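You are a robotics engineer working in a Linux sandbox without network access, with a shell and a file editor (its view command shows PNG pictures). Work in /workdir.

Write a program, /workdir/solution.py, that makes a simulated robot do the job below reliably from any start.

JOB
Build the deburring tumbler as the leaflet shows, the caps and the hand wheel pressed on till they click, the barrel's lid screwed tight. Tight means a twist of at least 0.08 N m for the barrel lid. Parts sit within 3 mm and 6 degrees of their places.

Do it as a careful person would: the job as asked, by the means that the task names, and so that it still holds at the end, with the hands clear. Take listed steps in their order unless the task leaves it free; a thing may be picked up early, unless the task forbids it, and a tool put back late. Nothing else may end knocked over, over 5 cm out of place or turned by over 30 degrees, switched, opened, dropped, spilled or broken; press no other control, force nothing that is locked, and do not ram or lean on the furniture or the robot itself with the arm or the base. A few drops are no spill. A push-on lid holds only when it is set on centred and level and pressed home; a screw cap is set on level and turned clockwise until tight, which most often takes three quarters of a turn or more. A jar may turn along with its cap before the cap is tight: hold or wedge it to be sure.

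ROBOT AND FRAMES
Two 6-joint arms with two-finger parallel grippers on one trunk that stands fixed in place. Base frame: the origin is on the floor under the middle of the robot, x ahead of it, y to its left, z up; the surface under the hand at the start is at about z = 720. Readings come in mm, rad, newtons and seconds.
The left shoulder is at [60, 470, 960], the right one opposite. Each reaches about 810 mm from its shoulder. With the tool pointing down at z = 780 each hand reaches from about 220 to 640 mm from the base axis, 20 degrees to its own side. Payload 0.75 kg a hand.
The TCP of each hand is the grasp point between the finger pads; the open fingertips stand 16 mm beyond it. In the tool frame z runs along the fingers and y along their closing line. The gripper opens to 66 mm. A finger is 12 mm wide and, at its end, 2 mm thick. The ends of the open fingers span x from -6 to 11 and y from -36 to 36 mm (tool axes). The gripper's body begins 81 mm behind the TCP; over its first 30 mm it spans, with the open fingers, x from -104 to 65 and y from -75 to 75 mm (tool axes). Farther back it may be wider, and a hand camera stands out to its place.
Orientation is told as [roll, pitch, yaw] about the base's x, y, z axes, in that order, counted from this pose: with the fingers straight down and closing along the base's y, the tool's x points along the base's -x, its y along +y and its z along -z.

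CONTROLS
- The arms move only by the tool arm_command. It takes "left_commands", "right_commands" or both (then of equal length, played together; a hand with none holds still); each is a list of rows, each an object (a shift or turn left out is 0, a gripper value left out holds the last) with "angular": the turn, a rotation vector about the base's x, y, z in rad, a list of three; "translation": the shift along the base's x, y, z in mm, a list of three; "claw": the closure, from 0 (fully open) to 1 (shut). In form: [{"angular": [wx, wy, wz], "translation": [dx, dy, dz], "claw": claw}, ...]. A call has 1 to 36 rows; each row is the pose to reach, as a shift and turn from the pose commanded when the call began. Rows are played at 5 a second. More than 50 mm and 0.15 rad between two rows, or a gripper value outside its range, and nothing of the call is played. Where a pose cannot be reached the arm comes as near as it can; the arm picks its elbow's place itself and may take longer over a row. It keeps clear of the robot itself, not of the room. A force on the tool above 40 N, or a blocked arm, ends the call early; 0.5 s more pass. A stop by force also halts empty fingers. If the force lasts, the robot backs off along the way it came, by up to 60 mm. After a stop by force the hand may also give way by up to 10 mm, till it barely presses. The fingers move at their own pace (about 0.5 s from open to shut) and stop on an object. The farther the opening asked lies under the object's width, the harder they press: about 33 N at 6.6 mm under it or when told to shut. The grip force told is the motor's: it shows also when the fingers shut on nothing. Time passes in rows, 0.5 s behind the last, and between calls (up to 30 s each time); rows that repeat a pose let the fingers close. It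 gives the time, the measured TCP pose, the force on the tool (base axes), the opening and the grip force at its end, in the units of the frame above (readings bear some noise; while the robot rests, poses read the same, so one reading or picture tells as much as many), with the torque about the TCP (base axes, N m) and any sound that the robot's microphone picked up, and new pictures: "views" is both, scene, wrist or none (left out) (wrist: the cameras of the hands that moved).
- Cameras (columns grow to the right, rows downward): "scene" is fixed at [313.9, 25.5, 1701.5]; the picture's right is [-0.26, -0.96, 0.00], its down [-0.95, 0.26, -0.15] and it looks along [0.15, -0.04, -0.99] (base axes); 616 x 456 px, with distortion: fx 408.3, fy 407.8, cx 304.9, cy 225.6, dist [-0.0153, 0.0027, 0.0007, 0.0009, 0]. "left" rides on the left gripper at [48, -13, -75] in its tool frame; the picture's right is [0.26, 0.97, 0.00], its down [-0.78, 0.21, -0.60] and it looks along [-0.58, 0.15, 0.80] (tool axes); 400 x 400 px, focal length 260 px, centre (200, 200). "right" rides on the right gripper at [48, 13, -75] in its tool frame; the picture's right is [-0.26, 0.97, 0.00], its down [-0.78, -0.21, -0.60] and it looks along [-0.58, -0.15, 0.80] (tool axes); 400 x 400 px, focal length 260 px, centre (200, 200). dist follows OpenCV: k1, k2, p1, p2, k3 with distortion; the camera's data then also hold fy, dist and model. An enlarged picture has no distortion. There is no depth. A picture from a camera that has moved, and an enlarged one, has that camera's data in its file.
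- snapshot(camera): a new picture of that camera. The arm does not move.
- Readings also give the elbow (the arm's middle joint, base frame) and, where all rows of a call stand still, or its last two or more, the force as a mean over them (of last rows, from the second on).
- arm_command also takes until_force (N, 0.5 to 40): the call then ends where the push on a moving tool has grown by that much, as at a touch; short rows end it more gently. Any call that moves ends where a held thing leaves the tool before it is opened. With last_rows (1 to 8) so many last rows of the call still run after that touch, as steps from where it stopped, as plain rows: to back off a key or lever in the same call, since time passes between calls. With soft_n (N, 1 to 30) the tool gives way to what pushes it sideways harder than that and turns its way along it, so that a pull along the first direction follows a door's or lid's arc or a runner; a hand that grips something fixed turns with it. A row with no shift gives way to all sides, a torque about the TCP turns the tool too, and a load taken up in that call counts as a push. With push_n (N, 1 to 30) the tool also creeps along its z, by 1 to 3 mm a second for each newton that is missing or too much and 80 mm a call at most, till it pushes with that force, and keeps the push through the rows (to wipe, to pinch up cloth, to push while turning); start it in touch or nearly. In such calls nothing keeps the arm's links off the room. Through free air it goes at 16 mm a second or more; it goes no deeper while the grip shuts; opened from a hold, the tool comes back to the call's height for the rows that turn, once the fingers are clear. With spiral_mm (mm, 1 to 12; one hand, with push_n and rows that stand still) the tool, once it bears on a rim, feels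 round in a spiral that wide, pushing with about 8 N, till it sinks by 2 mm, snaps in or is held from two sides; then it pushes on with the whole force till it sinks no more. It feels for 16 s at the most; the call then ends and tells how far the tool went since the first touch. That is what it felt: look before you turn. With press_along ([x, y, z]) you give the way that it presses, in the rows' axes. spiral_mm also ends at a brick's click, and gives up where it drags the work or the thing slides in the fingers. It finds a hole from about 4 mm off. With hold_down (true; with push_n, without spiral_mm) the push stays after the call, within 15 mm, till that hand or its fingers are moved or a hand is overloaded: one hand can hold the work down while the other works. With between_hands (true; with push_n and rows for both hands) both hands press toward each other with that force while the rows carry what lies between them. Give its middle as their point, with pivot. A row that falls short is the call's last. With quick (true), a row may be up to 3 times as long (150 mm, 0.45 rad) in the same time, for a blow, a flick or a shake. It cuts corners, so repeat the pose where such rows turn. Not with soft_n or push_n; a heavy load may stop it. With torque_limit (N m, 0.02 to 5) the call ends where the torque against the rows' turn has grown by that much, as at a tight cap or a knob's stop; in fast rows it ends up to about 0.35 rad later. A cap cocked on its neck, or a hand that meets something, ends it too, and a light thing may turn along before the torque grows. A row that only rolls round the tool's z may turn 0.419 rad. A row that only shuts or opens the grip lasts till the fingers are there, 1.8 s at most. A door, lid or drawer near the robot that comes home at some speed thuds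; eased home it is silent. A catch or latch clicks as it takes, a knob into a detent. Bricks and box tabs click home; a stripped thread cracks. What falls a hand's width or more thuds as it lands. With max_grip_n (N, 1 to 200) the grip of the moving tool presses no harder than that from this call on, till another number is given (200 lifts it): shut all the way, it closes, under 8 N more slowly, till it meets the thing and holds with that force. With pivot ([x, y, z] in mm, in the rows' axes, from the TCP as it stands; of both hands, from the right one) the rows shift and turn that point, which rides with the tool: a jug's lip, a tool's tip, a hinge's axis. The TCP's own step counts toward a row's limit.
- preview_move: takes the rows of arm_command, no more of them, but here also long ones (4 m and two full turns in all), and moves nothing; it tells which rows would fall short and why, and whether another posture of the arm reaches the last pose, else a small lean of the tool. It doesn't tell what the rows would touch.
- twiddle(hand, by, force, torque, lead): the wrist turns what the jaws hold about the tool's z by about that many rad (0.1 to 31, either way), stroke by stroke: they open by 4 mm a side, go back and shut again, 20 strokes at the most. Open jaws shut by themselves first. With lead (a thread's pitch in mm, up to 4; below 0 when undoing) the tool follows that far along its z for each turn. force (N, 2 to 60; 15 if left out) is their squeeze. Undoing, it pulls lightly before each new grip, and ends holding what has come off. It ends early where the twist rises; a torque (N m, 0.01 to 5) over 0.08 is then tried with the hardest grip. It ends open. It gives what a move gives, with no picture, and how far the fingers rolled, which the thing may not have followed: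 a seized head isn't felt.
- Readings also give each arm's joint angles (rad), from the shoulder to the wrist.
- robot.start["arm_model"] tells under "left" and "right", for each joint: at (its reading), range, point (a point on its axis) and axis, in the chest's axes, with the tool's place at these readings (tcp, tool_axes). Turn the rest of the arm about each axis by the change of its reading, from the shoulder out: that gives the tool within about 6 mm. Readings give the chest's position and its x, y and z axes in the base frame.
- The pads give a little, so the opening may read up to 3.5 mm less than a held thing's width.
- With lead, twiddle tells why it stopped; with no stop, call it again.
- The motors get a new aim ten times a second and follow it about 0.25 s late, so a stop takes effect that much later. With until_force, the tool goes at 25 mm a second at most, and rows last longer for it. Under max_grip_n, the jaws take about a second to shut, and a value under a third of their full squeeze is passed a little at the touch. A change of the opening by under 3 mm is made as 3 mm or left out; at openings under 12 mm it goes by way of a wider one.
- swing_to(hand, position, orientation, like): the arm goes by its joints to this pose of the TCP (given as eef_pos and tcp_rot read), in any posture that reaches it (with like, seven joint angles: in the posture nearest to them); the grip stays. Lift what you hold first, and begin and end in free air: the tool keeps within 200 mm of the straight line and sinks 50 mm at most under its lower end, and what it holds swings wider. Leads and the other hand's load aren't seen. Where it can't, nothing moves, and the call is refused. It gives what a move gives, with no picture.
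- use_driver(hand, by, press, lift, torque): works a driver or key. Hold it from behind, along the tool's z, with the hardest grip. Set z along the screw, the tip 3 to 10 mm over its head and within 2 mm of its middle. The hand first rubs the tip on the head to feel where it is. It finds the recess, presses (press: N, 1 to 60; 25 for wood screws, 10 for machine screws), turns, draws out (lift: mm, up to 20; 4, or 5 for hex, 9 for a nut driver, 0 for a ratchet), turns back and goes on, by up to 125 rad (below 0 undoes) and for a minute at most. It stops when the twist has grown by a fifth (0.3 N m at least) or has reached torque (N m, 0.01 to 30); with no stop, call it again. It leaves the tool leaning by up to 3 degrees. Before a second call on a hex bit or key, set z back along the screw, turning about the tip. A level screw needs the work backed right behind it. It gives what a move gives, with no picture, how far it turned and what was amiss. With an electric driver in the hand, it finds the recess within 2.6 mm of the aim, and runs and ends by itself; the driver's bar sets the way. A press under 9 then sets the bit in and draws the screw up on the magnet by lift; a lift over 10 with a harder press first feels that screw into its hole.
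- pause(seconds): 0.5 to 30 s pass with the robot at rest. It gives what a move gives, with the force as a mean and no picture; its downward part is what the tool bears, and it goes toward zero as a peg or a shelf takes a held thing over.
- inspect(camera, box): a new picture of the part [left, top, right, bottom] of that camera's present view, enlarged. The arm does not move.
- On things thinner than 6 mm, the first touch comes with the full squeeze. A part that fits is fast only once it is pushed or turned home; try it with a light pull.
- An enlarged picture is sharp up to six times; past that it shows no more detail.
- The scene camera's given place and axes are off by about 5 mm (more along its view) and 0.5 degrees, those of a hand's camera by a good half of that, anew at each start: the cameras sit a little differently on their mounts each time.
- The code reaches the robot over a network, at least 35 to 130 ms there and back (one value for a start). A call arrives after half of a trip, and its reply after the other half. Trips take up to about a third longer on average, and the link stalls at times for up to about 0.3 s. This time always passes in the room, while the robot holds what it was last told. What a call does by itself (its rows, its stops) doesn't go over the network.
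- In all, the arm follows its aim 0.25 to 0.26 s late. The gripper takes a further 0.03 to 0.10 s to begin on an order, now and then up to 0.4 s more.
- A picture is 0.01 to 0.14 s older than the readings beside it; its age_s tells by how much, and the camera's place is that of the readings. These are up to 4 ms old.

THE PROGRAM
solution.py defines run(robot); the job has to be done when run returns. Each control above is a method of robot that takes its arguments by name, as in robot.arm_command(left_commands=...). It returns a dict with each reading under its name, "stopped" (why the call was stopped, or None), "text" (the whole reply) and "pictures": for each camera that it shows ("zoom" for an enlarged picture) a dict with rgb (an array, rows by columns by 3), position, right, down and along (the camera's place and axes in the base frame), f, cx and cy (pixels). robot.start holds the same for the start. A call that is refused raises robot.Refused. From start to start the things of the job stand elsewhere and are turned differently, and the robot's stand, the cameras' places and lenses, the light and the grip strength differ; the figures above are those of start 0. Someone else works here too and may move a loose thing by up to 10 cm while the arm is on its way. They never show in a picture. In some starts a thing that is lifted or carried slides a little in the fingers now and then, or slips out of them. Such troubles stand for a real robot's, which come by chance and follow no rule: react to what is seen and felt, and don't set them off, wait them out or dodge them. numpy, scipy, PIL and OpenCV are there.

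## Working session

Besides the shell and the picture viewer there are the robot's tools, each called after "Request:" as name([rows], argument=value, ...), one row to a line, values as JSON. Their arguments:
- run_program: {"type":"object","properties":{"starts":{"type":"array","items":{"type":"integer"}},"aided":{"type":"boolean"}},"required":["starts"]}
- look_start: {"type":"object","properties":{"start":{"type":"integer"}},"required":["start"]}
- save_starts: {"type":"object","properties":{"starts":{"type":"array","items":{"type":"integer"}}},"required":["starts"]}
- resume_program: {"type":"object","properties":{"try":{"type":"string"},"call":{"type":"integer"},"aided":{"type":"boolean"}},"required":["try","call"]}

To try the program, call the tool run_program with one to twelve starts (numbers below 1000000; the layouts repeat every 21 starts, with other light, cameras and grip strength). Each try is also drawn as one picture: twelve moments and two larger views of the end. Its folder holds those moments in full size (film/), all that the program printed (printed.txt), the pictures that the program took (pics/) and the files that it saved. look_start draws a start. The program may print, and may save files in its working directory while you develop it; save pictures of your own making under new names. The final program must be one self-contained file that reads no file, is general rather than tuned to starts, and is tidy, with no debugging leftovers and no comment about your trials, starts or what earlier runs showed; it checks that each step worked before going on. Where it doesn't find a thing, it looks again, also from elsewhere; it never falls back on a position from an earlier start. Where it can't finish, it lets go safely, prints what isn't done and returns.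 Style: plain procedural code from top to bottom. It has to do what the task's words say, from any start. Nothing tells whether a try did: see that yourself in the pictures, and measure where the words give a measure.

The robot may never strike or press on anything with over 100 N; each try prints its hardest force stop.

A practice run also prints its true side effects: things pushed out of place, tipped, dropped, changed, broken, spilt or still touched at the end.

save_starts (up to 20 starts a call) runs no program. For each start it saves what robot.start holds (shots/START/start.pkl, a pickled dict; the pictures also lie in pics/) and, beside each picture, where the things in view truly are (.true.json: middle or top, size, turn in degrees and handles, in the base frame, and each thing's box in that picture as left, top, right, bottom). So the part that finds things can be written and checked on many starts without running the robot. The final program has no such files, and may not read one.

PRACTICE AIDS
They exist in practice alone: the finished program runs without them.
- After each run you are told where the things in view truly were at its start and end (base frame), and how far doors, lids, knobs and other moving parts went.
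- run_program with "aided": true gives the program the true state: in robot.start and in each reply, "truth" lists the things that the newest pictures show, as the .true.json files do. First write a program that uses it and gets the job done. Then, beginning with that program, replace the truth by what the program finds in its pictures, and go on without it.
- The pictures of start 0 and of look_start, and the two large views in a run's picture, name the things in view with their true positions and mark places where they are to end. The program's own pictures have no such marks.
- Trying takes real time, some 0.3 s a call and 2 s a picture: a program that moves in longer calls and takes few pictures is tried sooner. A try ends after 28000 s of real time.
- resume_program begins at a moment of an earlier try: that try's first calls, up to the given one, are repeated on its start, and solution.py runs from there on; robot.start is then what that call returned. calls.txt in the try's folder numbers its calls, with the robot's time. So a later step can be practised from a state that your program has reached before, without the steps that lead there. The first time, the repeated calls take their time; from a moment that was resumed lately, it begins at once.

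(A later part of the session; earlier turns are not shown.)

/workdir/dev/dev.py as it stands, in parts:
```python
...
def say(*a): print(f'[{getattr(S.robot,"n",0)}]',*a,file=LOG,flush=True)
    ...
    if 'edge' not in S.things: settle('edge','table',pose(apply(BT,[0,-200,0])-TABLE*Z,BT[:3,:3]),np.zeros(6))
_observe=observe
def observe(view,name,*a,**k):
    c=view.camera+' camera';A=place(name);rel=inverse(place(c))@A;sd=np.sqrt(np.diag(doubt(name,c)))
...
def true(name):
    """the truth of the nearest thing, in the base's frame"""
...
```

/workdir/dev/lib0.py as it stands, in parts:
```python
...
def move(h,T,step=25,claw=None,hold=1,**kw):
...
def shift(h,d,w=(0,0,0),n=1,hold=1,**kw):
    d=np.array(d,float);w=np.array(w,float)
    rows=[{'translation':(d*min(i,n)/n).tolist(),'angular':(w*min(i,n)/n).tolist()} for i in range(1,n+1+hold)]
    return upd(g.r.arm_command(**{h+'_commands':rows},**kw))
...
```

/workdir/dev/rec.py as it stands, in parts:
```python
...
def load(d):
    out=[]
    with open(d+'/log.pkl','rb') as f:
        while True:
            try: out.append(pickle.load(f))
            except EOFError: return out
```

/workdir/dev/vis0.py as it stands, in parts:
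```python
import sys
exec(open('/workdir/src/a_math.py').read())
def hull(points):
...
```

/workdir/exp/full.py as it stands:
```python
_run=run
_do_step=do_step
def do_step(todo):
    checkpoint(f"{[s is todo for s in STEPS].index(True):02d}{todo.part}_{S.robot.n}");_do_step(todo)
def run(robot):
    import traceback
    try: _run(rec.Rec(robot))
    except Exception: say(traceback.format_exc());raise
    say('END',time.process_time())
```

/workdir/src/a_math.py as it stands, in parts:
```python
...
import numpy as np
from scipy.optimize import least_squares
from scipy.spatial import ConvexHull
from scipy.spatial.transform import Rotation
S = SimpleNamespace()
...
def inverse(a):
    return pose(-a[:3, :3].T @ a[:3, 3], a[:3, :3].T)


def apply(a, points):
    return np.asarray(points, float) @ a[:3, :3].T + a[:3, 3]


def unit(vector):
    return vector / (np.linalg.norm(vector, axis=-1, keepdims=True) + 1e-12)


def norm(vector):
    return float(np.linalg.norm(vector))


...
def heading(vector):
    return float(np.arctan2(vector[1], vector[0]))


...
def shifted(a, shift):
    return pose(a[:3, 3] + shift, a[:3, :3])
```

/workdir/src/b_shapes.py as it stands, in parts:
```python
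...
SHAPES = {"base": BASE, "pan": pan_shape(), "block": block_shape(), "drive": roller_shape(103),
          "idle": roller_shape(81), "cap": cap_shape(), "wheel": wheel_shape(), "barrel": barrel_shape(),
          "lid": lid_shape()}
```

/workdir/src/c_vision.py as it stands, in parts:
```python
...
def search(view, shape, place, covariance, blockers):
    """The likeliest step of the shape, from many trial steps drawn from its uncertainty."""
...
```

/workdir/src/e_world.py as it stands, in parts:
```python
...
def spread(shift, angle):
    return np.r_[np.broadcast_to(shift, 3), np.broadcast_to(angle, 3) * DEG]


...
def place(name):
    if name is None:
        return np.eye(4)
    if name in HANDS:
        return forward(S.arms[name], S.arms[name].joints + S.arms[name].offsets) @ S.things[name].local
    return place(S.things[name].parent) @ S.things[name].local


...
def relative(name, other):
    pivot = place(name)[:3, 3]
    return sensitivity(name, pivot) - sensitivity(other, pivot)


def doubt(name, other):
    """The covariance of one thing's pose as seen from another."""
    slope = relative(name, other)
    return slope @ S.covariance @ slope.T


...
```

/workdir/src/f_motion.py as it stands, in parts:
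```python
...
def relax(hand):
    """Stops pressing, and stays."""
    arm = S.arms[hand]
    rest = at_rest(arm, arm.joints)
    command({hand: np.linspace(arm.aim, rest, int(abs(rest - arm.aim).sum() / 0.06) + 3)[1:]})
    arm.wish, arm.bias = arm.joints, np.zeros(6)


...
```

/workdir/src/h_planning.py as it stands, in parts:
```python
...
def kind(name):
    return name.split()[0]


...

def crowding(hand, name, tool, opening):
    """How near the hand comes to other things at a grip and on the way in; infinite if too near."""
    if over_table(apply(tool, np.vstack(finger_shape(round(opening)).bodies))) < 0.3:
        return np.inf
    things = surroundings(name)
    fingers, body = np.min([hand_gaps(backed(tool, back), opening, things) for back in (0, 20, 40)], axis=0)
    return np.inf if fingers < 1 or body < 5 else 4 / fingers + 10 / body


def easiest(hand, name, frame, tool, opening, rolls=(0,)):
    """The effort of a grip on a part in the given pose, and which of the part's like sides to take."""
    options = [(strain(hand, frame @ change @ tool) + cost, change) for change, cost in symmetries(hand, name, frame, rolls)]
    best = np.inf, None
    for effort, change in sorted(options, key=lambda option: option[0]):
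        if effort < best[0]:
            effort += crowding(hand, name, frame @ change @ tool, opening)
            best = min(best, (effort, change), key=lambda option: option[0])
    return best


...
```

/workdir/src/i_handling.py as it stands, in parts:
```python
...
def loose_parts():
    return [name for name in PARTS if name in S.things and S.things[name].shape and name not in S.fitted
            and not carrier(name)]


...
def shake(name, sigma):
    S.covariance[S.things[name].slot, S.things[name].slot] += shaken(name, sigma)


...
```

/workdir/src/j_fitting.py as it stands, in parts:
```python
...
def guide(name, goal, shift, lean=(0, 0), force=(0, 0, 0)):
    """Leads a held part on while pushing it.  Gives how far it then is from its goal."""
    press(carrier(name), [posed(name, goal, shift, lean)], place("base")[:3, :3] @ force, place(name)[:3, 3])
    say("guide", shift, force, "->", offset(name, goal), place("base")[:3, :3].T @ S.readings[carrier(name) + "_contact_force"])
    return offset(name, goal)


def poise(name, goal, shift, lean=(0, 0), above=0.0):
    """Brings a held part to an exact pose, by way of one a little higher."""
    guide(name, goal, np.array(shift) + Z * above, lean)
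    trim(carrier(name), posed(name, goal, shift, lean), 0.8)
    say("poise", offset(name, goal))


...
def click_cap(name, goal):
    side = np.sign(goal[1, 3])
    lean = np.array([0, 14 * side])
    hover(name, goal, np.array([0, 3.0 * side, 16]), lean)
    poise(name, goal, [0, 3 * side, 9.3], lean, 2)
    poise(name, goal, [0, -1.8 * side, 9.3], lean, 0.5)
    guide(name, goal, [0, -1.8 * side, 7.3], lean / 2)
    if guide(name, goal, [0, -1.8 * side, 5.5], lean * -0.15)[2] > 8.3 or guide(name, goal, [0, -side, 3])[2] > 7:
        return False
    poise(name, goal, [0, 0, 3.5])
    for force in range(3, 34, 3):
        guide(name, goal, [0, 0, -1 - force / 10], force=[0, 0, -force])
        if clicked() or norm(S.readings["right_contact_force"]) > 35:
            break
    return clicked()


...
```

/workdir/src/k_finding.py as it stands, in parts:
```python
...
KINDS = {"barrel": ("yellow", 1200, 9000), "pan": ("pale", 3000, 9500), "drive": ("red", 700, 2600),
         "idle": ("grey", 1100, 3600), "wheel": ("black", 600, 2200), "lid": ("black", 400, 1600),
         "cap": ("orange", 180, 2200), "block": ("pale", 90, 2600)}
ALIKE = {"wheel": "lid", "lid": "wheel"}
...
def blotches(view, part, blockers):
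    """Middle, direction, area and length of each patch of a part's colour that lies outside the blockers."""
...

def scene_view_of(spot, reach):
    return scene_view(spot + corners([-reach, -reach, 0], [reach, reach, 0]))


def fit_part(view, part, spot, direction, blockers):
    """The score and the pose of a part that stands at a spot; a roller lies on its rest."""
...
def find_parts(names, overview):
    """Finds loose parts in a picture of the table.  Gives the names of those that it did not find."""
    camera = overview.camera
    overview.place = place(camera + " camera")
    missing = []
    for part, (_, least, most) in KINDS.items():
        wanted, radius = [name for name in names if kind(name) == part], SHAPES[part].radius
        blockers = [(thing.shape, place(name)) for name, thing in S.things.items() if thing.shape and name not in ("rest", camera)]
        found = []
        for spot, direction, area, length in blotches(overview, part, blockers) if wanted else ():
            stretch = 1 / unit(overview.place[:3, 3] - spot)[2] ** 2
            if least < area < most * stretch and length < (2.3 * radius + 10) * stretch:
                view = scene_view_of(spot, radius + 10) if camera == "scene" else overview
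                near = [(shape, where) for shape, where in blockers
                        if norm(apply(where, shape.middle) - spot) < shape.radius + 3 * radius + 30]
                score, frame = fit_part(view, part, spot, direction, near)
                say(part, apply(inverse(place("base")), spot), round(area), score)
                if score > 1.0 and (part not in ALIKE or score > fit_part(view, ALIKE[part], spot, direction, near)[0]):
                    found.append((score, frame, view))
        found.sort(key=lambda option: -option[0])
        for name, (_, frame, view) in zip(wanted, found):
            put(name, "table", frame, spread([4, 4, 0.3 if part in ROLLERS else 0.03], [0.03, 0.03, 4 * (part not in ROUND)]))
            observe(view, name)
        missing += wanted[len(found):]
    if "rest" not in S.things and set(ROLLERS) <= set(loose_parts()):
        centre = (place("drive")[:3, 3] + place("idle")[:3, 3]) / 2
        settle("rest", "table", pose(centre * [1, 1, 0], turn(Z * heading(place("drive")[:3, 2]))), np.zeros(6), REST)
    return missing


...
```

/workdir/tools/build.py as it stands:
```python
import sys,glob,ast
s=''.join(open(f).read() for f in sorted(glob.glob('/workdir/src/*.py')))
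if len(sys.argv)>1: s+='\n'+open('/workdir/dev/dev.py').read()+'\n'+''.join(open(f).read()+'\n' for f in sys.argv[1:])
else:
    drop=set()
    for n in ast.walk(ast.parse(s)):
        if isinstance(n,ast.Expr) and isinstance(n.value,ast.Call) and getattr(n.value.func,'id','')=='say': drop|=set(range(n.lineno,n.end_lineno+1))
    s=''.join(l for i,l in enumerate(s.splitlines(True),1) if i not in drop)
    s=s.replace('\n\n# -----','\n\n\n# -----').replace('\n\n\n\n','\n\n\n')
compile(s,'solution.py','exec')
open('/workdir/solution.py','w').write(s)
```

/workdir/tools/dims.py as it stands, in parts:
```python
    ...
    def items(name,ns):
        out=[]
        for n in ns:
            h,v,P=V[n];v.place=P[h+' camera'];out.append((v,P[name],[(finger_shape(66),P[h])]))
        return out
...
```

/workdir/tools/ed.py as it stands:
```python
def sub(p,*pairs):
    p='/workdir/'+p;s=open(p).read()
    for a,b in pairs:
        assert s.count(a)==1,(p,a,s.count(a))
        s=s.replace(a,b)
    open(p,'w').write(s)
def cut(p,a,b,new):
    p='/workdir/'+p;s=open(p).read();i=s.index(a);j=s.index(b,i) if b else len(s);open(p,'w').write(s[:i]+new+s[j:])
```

View /workdir/v/a.jpg

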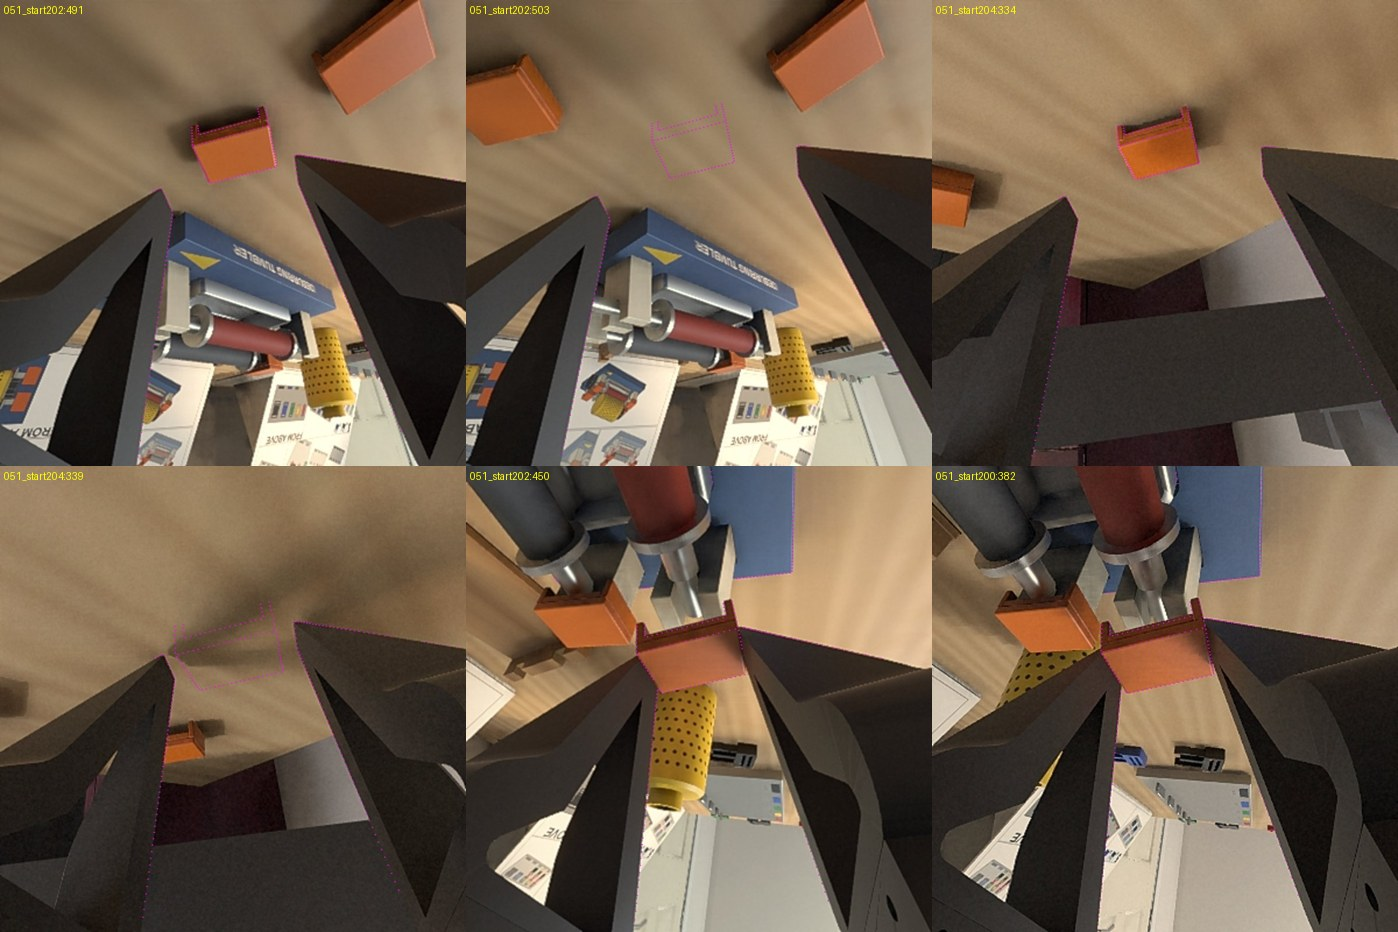

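```bash
cd /workdir && cat > tools/capstat.py <<'EOF'
import sys,re,glob,numpy as np
rows={}
for pre in sys.argv[1:]:
  for d in sorted(glob.glob(f'/workdir/runs/{pre}_*')):
    cur=None;step=None;r=None
    for l in open(d+'/dev.txt'):
        m=re.search(r'checkpoint (\d\d)cap',l)
        if 'checkpoint' in l: step=m and m.group(1)
        if not step: continue
        if '] hover' in l: r=[d.split('/')[-1].replace('_start',':')];rows.setdefault(step,[]).append(r)
        elif r is not None and ('] guide' in l or '] poise' in l): r.append(np.array(re.search(r'(?:->|poise) \[([^]]*)\]',l).group(1).split(),float))
        elif 'FIT FAILED' in l and r: r[0]+='F'
for k in sorted(rows):
    R=[r for r in rows[k] if len(r)>6];A=np.array([r[1:7] for r in R]);F=np.array([r[0].endswith('F') for r in R])
    print(k,len(R),'fails',F.sum())
    for nm,i in (('p1',1),('slide',2),('p2',3),('half',4),('level',5)):
        print('   ',nm,'ok',A[~F,i].mean(0).round(1),A[~F,i].std(0).round(1),' fail',A[F,i].mean(0).round(1) if F.any() else '')
EOF
python3 tools/capstat.py 039 040 044 047 050 051
```

```text
07 34 fails 0
    p1 ok [0.  3.  9.3] [0.6 0.5 0.7]  fail 
    slide ok [ 0.5 -0.6  8.8] [0.9 0.3 1. ]  fail 
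    p2 ok [ 0.1 -1.2  9.2] [0.7 0.4 1.1]  fail 
    half ok [ 0.4 -0.8  6.3] [0.7 0.3 0.8]  fail 
    level ok [ 0.2 -0.9  4.5] [0.6 0.4 1.2]  fail 
08 39 fails 5
    p1 ok [ 0.  -3.1  9.5] [0.6 0.4 0.7]  fail [ 0.2 -3.1  9.6]
    slide ok [-0.1 -0.   9.6] [0.8 0.4 1.1]  fail [0.6 0.2 8.6]
    p2 ok [-0.4  0.9  9.8] [0.7 0.5 1.2]  fail [0.1 1.1 9.6]
    half ok [-0.1  0.5  7. ] [1.3 0.3 1.7]  fail [-1.6  0.9 10.2]
    level ok [-0.1  0.4  4.9] [0.8 0.2 1.3]  fail [-1.8  1.8  9.3]
09 34 fails 0
    p1 ok [0.  2.9 9.4] [0.5 0.4 0.4]  fail 
    slide ok [ 0.  -0.7  9.2] [0.9 0.5 0.8]  fail 
    p2 ok [ 0.1 -1.4  9.3] [0.5 0.5 0.4]  fail 
    half ok [ 0.3 -1.1  6.7] [0.9 0.4 0.7]  fail 
    level ok [ 0.2 -0.9  4.8] [0.8 0.3 1. ]  fail 
10 31 fails 0
    p1 ok [-0.1 -2.9  9.4] [0.6 0.4 0.6]  fail 
    slide ok [0.  0.5 9.4] [0.8 0.6 0.6]  fail 
    p2 ok [0.1 1.4 9.1] [0.5 0.4 0.4]  fail 
    half ok [0.1 0.9 6.8] [1.2 0.4 1.2]  fail 
    level ok [-0.1  0.8  4.8] [0.7 0.3 1.5]  fail 
```

```bash
cd /workdir && cat tools/res.sh exp/res.py; ls runs/051_start202/cp_* runs/051_start200/cp_0[78]*; cat > /tmp/e.py <<'EOF'
exec(open('/workdir/tools/ed.py').read())
sub('src/j_fitting.py',
("""    guide(name, goal, [0, -1.8 * side, 7.3], lean / 2)
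    if guide(name, goal, [0, -1.8 * side, 5.5], lean * -0.15)[2] > 8.3""","""    poise(name, goal, [0, -1.5 * side, 6.5], lean / 2)
    if guide(name, goal, [0, -1.8 * side, 4.8], lean * -0.15)[2] > 8.3"""))
sub('src/k_finding.py',
("""        for spot, direction, area, length in blotches(overview, part, blockers) if wanted else ():
            stretch = 1 / unit(overview.place[:3, 3] - spot)[2] ** 2
            if least < area < most * stretch and length < (2.3 * radius + 10) * stretch:
                view = scene_view_of(spot, radius + 10) if camera == "scene" else overview
                near = [(shape, where) for shape, where in blockers
                        if norm(apply(where, shape.middle) - spot) < shape.radius + 3 * radius + 30]
                score, frame = fit_part(view, part, spot, direction, near)
                say(part, apply(inverse(place("base")), spot), round(area), score)
                if score > 1.0 and (part not in ALIKE or score > fit_part(view, ALIKE[part], spot, direction, near)[0]):
                    found.append((score, frame, view))
""","""        for spot, direction in likely_spots(overview, part, blockers) if wanted else ():
            view = scene_view_of(spot, radius + 10) if camera == "scene" else overview
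            near = [(shape, where) for shape, where in blockers
                    if norm(apply(where, shape.middle) - spot) < shape.radius + 3 * radius + 30]
            score, frame = fit_part(view, part, spot, direction, near)
            say(part, apply(inverse(place("base")), spot), score)
            if score > 1.0 and (part not in ALIKE or score > fit_part(view, ALIKE[part], spot, direction, near)[0]):
                found.append((score, frame, view))
"""),
("""    for part, (_, least, most) in KINDS.items():
        wanted, radius""","""    for part in KINDS:
        wanted, radius"""),
('''def scene_view_of(spot, reach):''','''def likely_spots(view, part, blockers):
    """Middle and direction of the patches that have a part's size.  The idle roller may also lie beside the other."""
    (_, least, most), spots = KINDS[part], []
    for spot, direction, area, length in blotches(view, part, blockers):
        stretch = 1 / unit(view.place[:3, 3] - spot)[2] ** 2
        if least < area < most * stretch and length < (2.3 * SHAPES[part].radius + 10) * stretch:
            spots.append((spot, direction))
    if part == "idle" and "drive" in loose_parts():
        centre, along = place("drive")[:3, 3], place("drive")[:3, 2]
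        spots += [(centre + side * np.cross(Z, along), heading(along)) for side in (51, -51)]
    return spots


def scene_view_of(spot, reach):'''))
sub('src/h_planning.py',("def crowding(hand, name, tool, opening):","def crowding(name, tool, opening):"),("crowding(hand, name, frame @ change @ tool, opening)","crowding(name, frame @ change @ tool, opening)"))
sub('src/a_math.py',("from scipy.optimize import least_squares\n",""))
EOF
python3 /tmp/e.py; grep -n "def doubt" -B2 -A6 src/e_world.py; grep -n least_squares dev/*.py | head -3; python3 - <<'EOF'
import json,glob,numpy as np
v=[]
for f in glob.glob('/workdir/shots/*/pics/000_scene.true.json'):
    T={t['name']:t for t in json.load(open(f))['things']}
    if 'drive roller' in T and 'idle roller' in T:
        d=np.array(T['idle roller']['centre'])-T['drive roller']['centre'];a=np.radians(T['drive roller']['yaw'])
        v.append([d[0]*np.cos(a)+d[1]*np.sin(a),-d[0]*np.sin(a)+d[1]*np.cos(a)])
v=np.array(v);print(len(v),v.mean(0),v.std(0))
EOF
```

```text
#!/bin/bash
# usage: res.sh cp1 cp2 ... : builds a program that resumes from whichever checkpoint fits
cd /workdir; python3 -c "
import sys,os;print('CPS=',[os.path.abspath(p) for p in sys.argv[1:]])" "$@" > /tmp/cps.py
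python3 tools/build.py /tmp/cps.py exp/res.py $X exp/full.py
def set_up(robot):
    import glob
    best=None
    for p in CPS:
        d=pickle.load(open(p,'rb'))[1]
        e=norm(np.array(d['readings']['right_joint angles'])-robot.start['right_joint angles'])+abs(d['readings']['clock']-robot.start['clock'])*1e-3
        if best is None or e<best[0]: best=e,p
    restore(robot,best[1]);take_readings(robot.start);say('restored',best)
    after_restore()
def after_restore():
    if 'lid' in S.fitted:
        for t in steps_left():
            n=[n for n in PARTS if kind(n)==t.part and n not in S.fitted][0]
            S.things[n].shape=SHAPES[t.part];S.fitted[n]=t;fix_in_place(n)
runs/051_start200/cp_07cap_314.pkl
runs/051_start200/cp_08cap_348.pkl
runs/051_start202/cp_00pan_55.pkl
runs/051_start202/cp_01block_83.pkl
runs/051_start202/cp_02block_149.pkl
runs/051_start202/cp_03block_200.pkl
runs/051_start202/cp_04block_253.pkl
runs/051_start202/cp_05drive_303.pkl
runs/051_start202/cp_06idle_325.pkl
runs/051_start202/cp_07cap_356.pkl
runs/051_start202/cp_08cap_416.pkl
runs/051_start202/cp_08cap_501.pkl
runs/051_start202/cp_08cap_517.pkl
runs/051_start202/cp_09cap_559.pkl
runs/051_start202/cp_10cap_596.pkl
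runs/051_start202/cp_11wheel_637.pkl
runs/051_start202/cp_12barrel_694.pkl
runs/051_start202/cp_13lid_739.pkl
65-
66-
67:def doubt(name, other):
68-    """The covariance of one thing's pose as seen from another."""
69-    slope = relative(name, other)
70-    return slope @ S.covariance @ slope.T
71-
72-
73-def learn(slope, evidence, pull):
120 [-50.02934928 -11.01414293] [0.42827169 0.50277503]
```

```bash
cd /workdir && cat > /tmp/e.py <<'EOF'
exec(open('/workdir/tools/ed.py').read())
sub('src/k_finding.py',("(51, -51)","(50, -50)"))
sub('src/e_world.py',('''def doubt(name, other):
    """The covariance of one thing's pose as seen from another."""
    slope = relative(name, other)
    return slope @ S.covariance @ slope.T


''',''))
sub('dev/dev.py',("_observe=observe\n","def doubt(name, other):\n    slope = relative(name, other)\n    return slope @ S.covariance @ slope.T\n_observe=observe\n"))
EOF
python3 /tmp/e.py; cat > exp/repcap.py <<'EOF'
class Again(Exception): pass
_poise=poise
def poise(name,goal,shift,*a,**k):
    if kind(name)=='cap' and shift[2]==3.5: raise Again()
    _poise(name,goal,shift,*a,**k)
def fit_held(todo,name,goal):
    for i in range(10):
        try: ok=todo.fit(name,goal)
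        except Again: ok=True
        if not ok: say('FIT FAILED',name)
        relax('right');move('right',shifted(place('right'),Z*18));shake(name, spread([0.7, 0.1, 0.7], [0.2, 5, 0.2]))
    S.stop=True;raise KeyError('stop')
_run0=run
def run(robot):
    try: _run0(robot)
    except KeyError: pass
EOF
X=exp/repcap.py tools/res.sh runs/051_start202/cp_08cap_416.pkl runs/051_start200/cp_08cap_348.pkl
```

```text
(no output)
```

Request:
resume_program(try="051_start202", call=416, aided=true)

```text
start 202: the program ran to its end; ended at 833 s after 250 calls; force stops 0; side effects: bearing cap is still touched; picture: runs/052_start202/film.png
truly, at the start (base frame, mm): chip pan middle [397.0, -32.0, 730.0], turned -144.0 degrees; bearing block middle [571.0, 183.0, 743.0], turned -96.0 degrees; bearing block middle [507.0, 125.0, 743.0], turned -148.0 degrees; bearing block middle [605.0, 127.0, 743.0], turned -120.0 degrees; bearing block middle [567.0, 97.0, 743.0], turned -105.0 degrees; drive roller middle [625.0, -139.0, 740.0], turned 152.0 degrees; idle roller middle [674.0, -152.0, 740.0], turned 152.0 degrees; tumbler barrel middle [667.0, 21.0, 769.0], turned 27.0 degrees; bearing cap middle [238.0, -227.0, 726.0], turned -125.0 degrees; bearing cap middle [307.0, -66.0, 726.0], turned -136.0 degrees; bearing cap middle [272.0, -124.0, 726.0], turned -153.0 degrees; bearing cap middle [342.0, -110.0, 726.0], turned -162.0 degrees; hand wheel middle [352.0, -267.0, 729.0], turned 38.0 degrees; barrel lid middle [473.0, -331.0, 727.0], turned 66.0 degrees; tumbler base middle [491.0, -110.0, 730.0], turned -135.0 degrees; leaflet middle [710.0, -328.0, 853.0], turned -135.0 degrees
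truly, at the end (base frame, mm): chip pan middle [491.0, -108.0, 740.0], turned -135.0 degrees; bearing block middle [527.0, -44.0, 753.0], turned -135.0 degrees; bearing block middle [558.0, -74.0, 753.0], turned -135.0 degrees; bearing block middle [426.0, -146.0, 753.0], turned -135.0 degrees; bearing block middle [455.0, -175.0, 753.0], turned -135.0 degrees; drive roller middle [469.0, -104.0, 767.0], turned 135.0 degrees; idle roller middle [507.0, -124.0, 767.0], turned 135.0 degrees; tumbler barrel middle [667.0, 21.0, 769.0], turned 27.0 degrees; bearing cap middle [558.0, -74.0, 773.0], turned -135.0 degrees; bearing cap middle [307.0, -66.0, 726.0], turned -136.0 degrees; bearing cap middle [272.0, -124.0, 726.0], turned -153.0 degrees; bearing cap middle [527.0, -45.0, 793.0], turned -135.0 degrees; hand wheel middle [352.0, -267.0, 729.0], turned 38.0 degrees; barrel lid middle [473.0, -331.0, 727.0], turned 66.0 degrees; tumbler base middle [491.0, -110.0, 730.0], turned -135.0 degrees; roller rest middle [652.0, -141.0, 731.0], turned -118.0 degrees
```

Request:
resume_program(try="051_start200", call=348, aided=true)

```text
start 200: the program ran to its end; ended at 759 s after 267 calls; force stops 0; side effects: bearing cap is still touched; picture: runs/053_start200/film.png
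truly, at the start (base frame, mm): chip pan middle [418.0, 5.0, 730.0], turned -124.0 degrees; bearing block middle [480.0, 73.0, 743.0], turned -101.0 degrees; bearing block middle [549.0, 118.0, 743.0], turned -135.0 degrees; bearing block middle [588.0, 93.0, 743.0], turned -111.0 degrees; bearing block middle [524.0, 25.0, 743.0], turned -136.0 degrees; drive roller middle [568.0, -199.0, 740.0], turned 144.0 degrees; idle roller middle [615.0, -220.0, 740.0], turned 144.0 degrees; tumbler barrel middle [642.0, -56.0, 769.0], turned 16.0 degrees; bearing cap middle [337.0, -76.0, 726.0], turned -165.0 degrees; bearing cap middle [269.0, -134.0, 726.0], turned -156.0 degrees; bearing cap middle [406.0, -213.0, 726.0], turned -160.0 degrees; bearing cap middle [312.0, -179.0, 726.0], turned -124.0 degrees; hand wheel middle [353.0, -254.0, 729.0], turned 36.0 degrees; barrel lid middle [439.0, -292.0, 727.0], turned 73.0 degrees; roller rest middle [594.0, -205.0, 731.0], turned -126.0 degrees; leaflet middle [710.0, -328.0, 853.0], turned -135.0 degrees
truly, at the end (base frame, mm): chip pan middle [490.0, -110.0, 740.0], turned -135.0 degrees; bearing block middle [557.0, -74.0, 753.0], turned -135.0 degrees; bearing block middle [527.0, -44.0, 753.0], turned -135.0 degrees; bearing block middle [455.0, -175.0, 753.0], turned -135.0 degrees; bearing block middle [426.0, -146.0, 753.0], turned -135.0 degrees; drive roller middle [469.0, -103.0, 767.0], turned 135.0 degrees; idle roller middle [506.0, -125.0, 767.0], turned 135.0 degrees; tumbler barrel middle [642.0, -56.0, 769.0], turned 16.0 degrees; bearing cap middle [337.0, -76.0, 726.0], turned -165.0 degrees; bearing cap middle [269.0, -134.0, 726.0], turned -156.0 degrees; bearing cap middle [557.0, -74.0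, 773.0], turned -135.0 degrees; bearing cap middle [528.0, -43.0, 792.0], turned -135.0 degrees; hand wheel middle [353.0, -254.0, 729.0], turned 36.0 degrees; barrel lid middle [439.0, -292.0, 727.0], turned 73.0 degrees; tumbler base middle [491.0, -110.0, 730.0], turned -135.0 degrees; roller rest middle [593.0, -205.0, 731.0], turned -126.0 degrees
```

```bash
cd /workdir && for r in 052_start202 053_start200; do grep -h "\] poise\|\] guide\|hover\|FAILED" runs/$r/dev.txt | python3 -c "
import sys,re
out=''
for l in sys.stdin:
    if 'hover' in l: out+='\n';continue
    if 'FAILED' in l: out+=' F';continue
    v=re.search(r'(?:->|poise) \[([^]]*)\]',l).group(1).split();out+=('|' if 'poise' in l else ' ')+','.join('%.1f'%float(x) for x in v)
print(out)"; done
```

```text
 1.5,-2.8,12.2|0.4,-2.9,9.4 -0.4,0.7,10.2|0.2,1.4,8.6 -0.9,0.3,6.7|0.1,0.5,7.0 -0.1,0.5,4.8 0.3,0.5,1.7
 -2.8,-3.6,13.2|1.0,-3.0,8.0 0.2,0.0,8.2|0.2,1.6,10.0 -1.9,0.4,9.3|1.0,-1.5,4.8 -0.4,0.5,4.9 0.2,0.4,1.8
 -2.2,-2.1,15.2|-0.3,-3.3,8.8 0.2,0.0,10.1|0.4,0.6,9.0 -1.2,0.9,9.9|0.4,1.6,6.3 -0.6,0.8,4.8 0.8,0.1,1.8
 1.2,-2.8,11.7|0.4,-2.9,10.1 0.5,0.3,8.8|-0.1,1.8,9.3 0.2,0.6,7.2|0.2,0.6,7.2 -0.8,0.8,5.0 0.3,0.5,1.9
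 -0.6,-2.1,12.6|0.8,-2.6,8.7 -0.5,0.2,9.5|0.4,1.7,9.7 1.8,0.5,6.1|-0.1,0.9,6.0 -0.5,0.7,6.0 0.2,0.5,1.8
 -2.3,-2.9,12.9|-0.3,-2.8,9.9 -0.7,0.4,9.7|0.1,1.1,9.7 -1.3,0.4,8.5|0.8,1.2,6.7 -0.9,0.9,6.8 0.1,0.7,3.1
 0.9,-2.7,11.1|0.1,-2.8,9.1 0.3,0.4,10.8|-1.9,0.9,12.3 1.1,0.6,5.8|0.0,0.6,6.8 -0.5,1.5,6.3 0.3,0.4,1.4
 0.3,-2.5,11.8|0.2,-3.1,9.7 -0.2,0.5,10.2|2.8,1.4,6.3 -0.9,1.0,7.5|-0.3,0.9,6.5 -0.1,0.8,5.2 -0.2,0.3,1.6
 -1.0,-2.8,12.4|0.5,-2.6,8.8 -0.9,1.6,12.9|-1.7,1.9,12.7 -2.9,3.0,11.2|-1.9,2.0,11.0 -1.1,2.4,9.1 F
 -1.4,-3.7,12.7|0.2,-3.1,8.6 0.6,0.2,8.9|0.7,1.5,7.9 -1.5,0.9,9.5|0.8,1.2,6.7 0.2,0.8,6.4 0.6,0.3,1.5

 0.8,-4.2,10.5|-0.2,-2.6,8.6 -0.2,-0.0,9.9|0.5,1.5,9.2 -1.8,0.4,8.9|-0.4,0.6,6.3 1.1,0.3,4.4 -0.2,-0.1,1.6
 0.4,-3.4,10.7|-0.2,-2.7,8.8 1.2,-0.3,7.9|-0.7,-0.5,10.9 -0.2,0.2,7.1|-0.1,0.4,8.0 0.9,0.2,4.8 -0.0,0.1,2.1
 0.3,-3.6,12.0|0.0,-3.6,9.4 2.0,-0.1,6.1|0.3,0.2,8.4 -1.0,-0.0,8.5|-0.8,0.2,7.1 -0.4,0.4,3.8 -0.2,-0.1,2.5
 -0.1,-3.7,11.9|0.7,-2.4,8.4 -0.8,-0.0,11.9|0.5,0.1,8.2 0.0,0.2,6.6|0.4,0.5,5.8 1.5,-0.5,3.6 -0.4,-0.4,3.4
 -0.1,-3.4,11.4|-0.1,-2.1,9.6 -0.5,-0.2,9.6|0.2,1.3,9.6 1.5,0.1,5.6|-0.0,0.4,5.7 -0.2,0.2,4.9 0.7,-0.1,2.0
 -0.6,-3.3,13.2|0.7,-3.2,8.9 1.3,0.1,8.4|0.2,1.5,9.0 -2.6,0.2,9.5|1.6,0.4,5.4 0.6,0.6,3.6 0.1,-0.1,1.9
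 1.9,-2.6,10.3|-0.8,-3.3,8.7 0.7,1.1,9.2|-0.1,1.6,9.2 0.3,0.3,4.9|-0.2,0.1,6.1 0.9,0.6,4.4 -0.8,0.2,2.6
 -1.1,-3.9,13.2|-0.1,-3.8,8.9 0.3,-0.2,9.0|0.0,0.9,9.8 0.6,0.3,5.5|-0.3,0.0,6.1 0.0,0.3,3.3 -0.8,0.2,1.8
 0.1,-3.8,12.5|0.4,-3.5,9.2 -0.0,0.1,9.8|1.4,-0.1,8.4 1.6,0.3,5.3|-0.1,0.7,6.0 0.5,0.4,2.9 -0.8,-0.1,1.7
 0.5,-3.3,10.6|0.4,-3.5,8.8 0.7,0.0,7.5|-0.6,0.2,8.4 -0.6,-0.3,8.3|0.1,0.5,6.5 0.6,-0.1,3.3 -0.7,0.4,1.7
```

```bash
cd /workdir && python3 tools/build.py exp/full.py && mkdir -p bak/src_2100 && cp src/*.py bak/src_2100/
```

```text
(no output)
```

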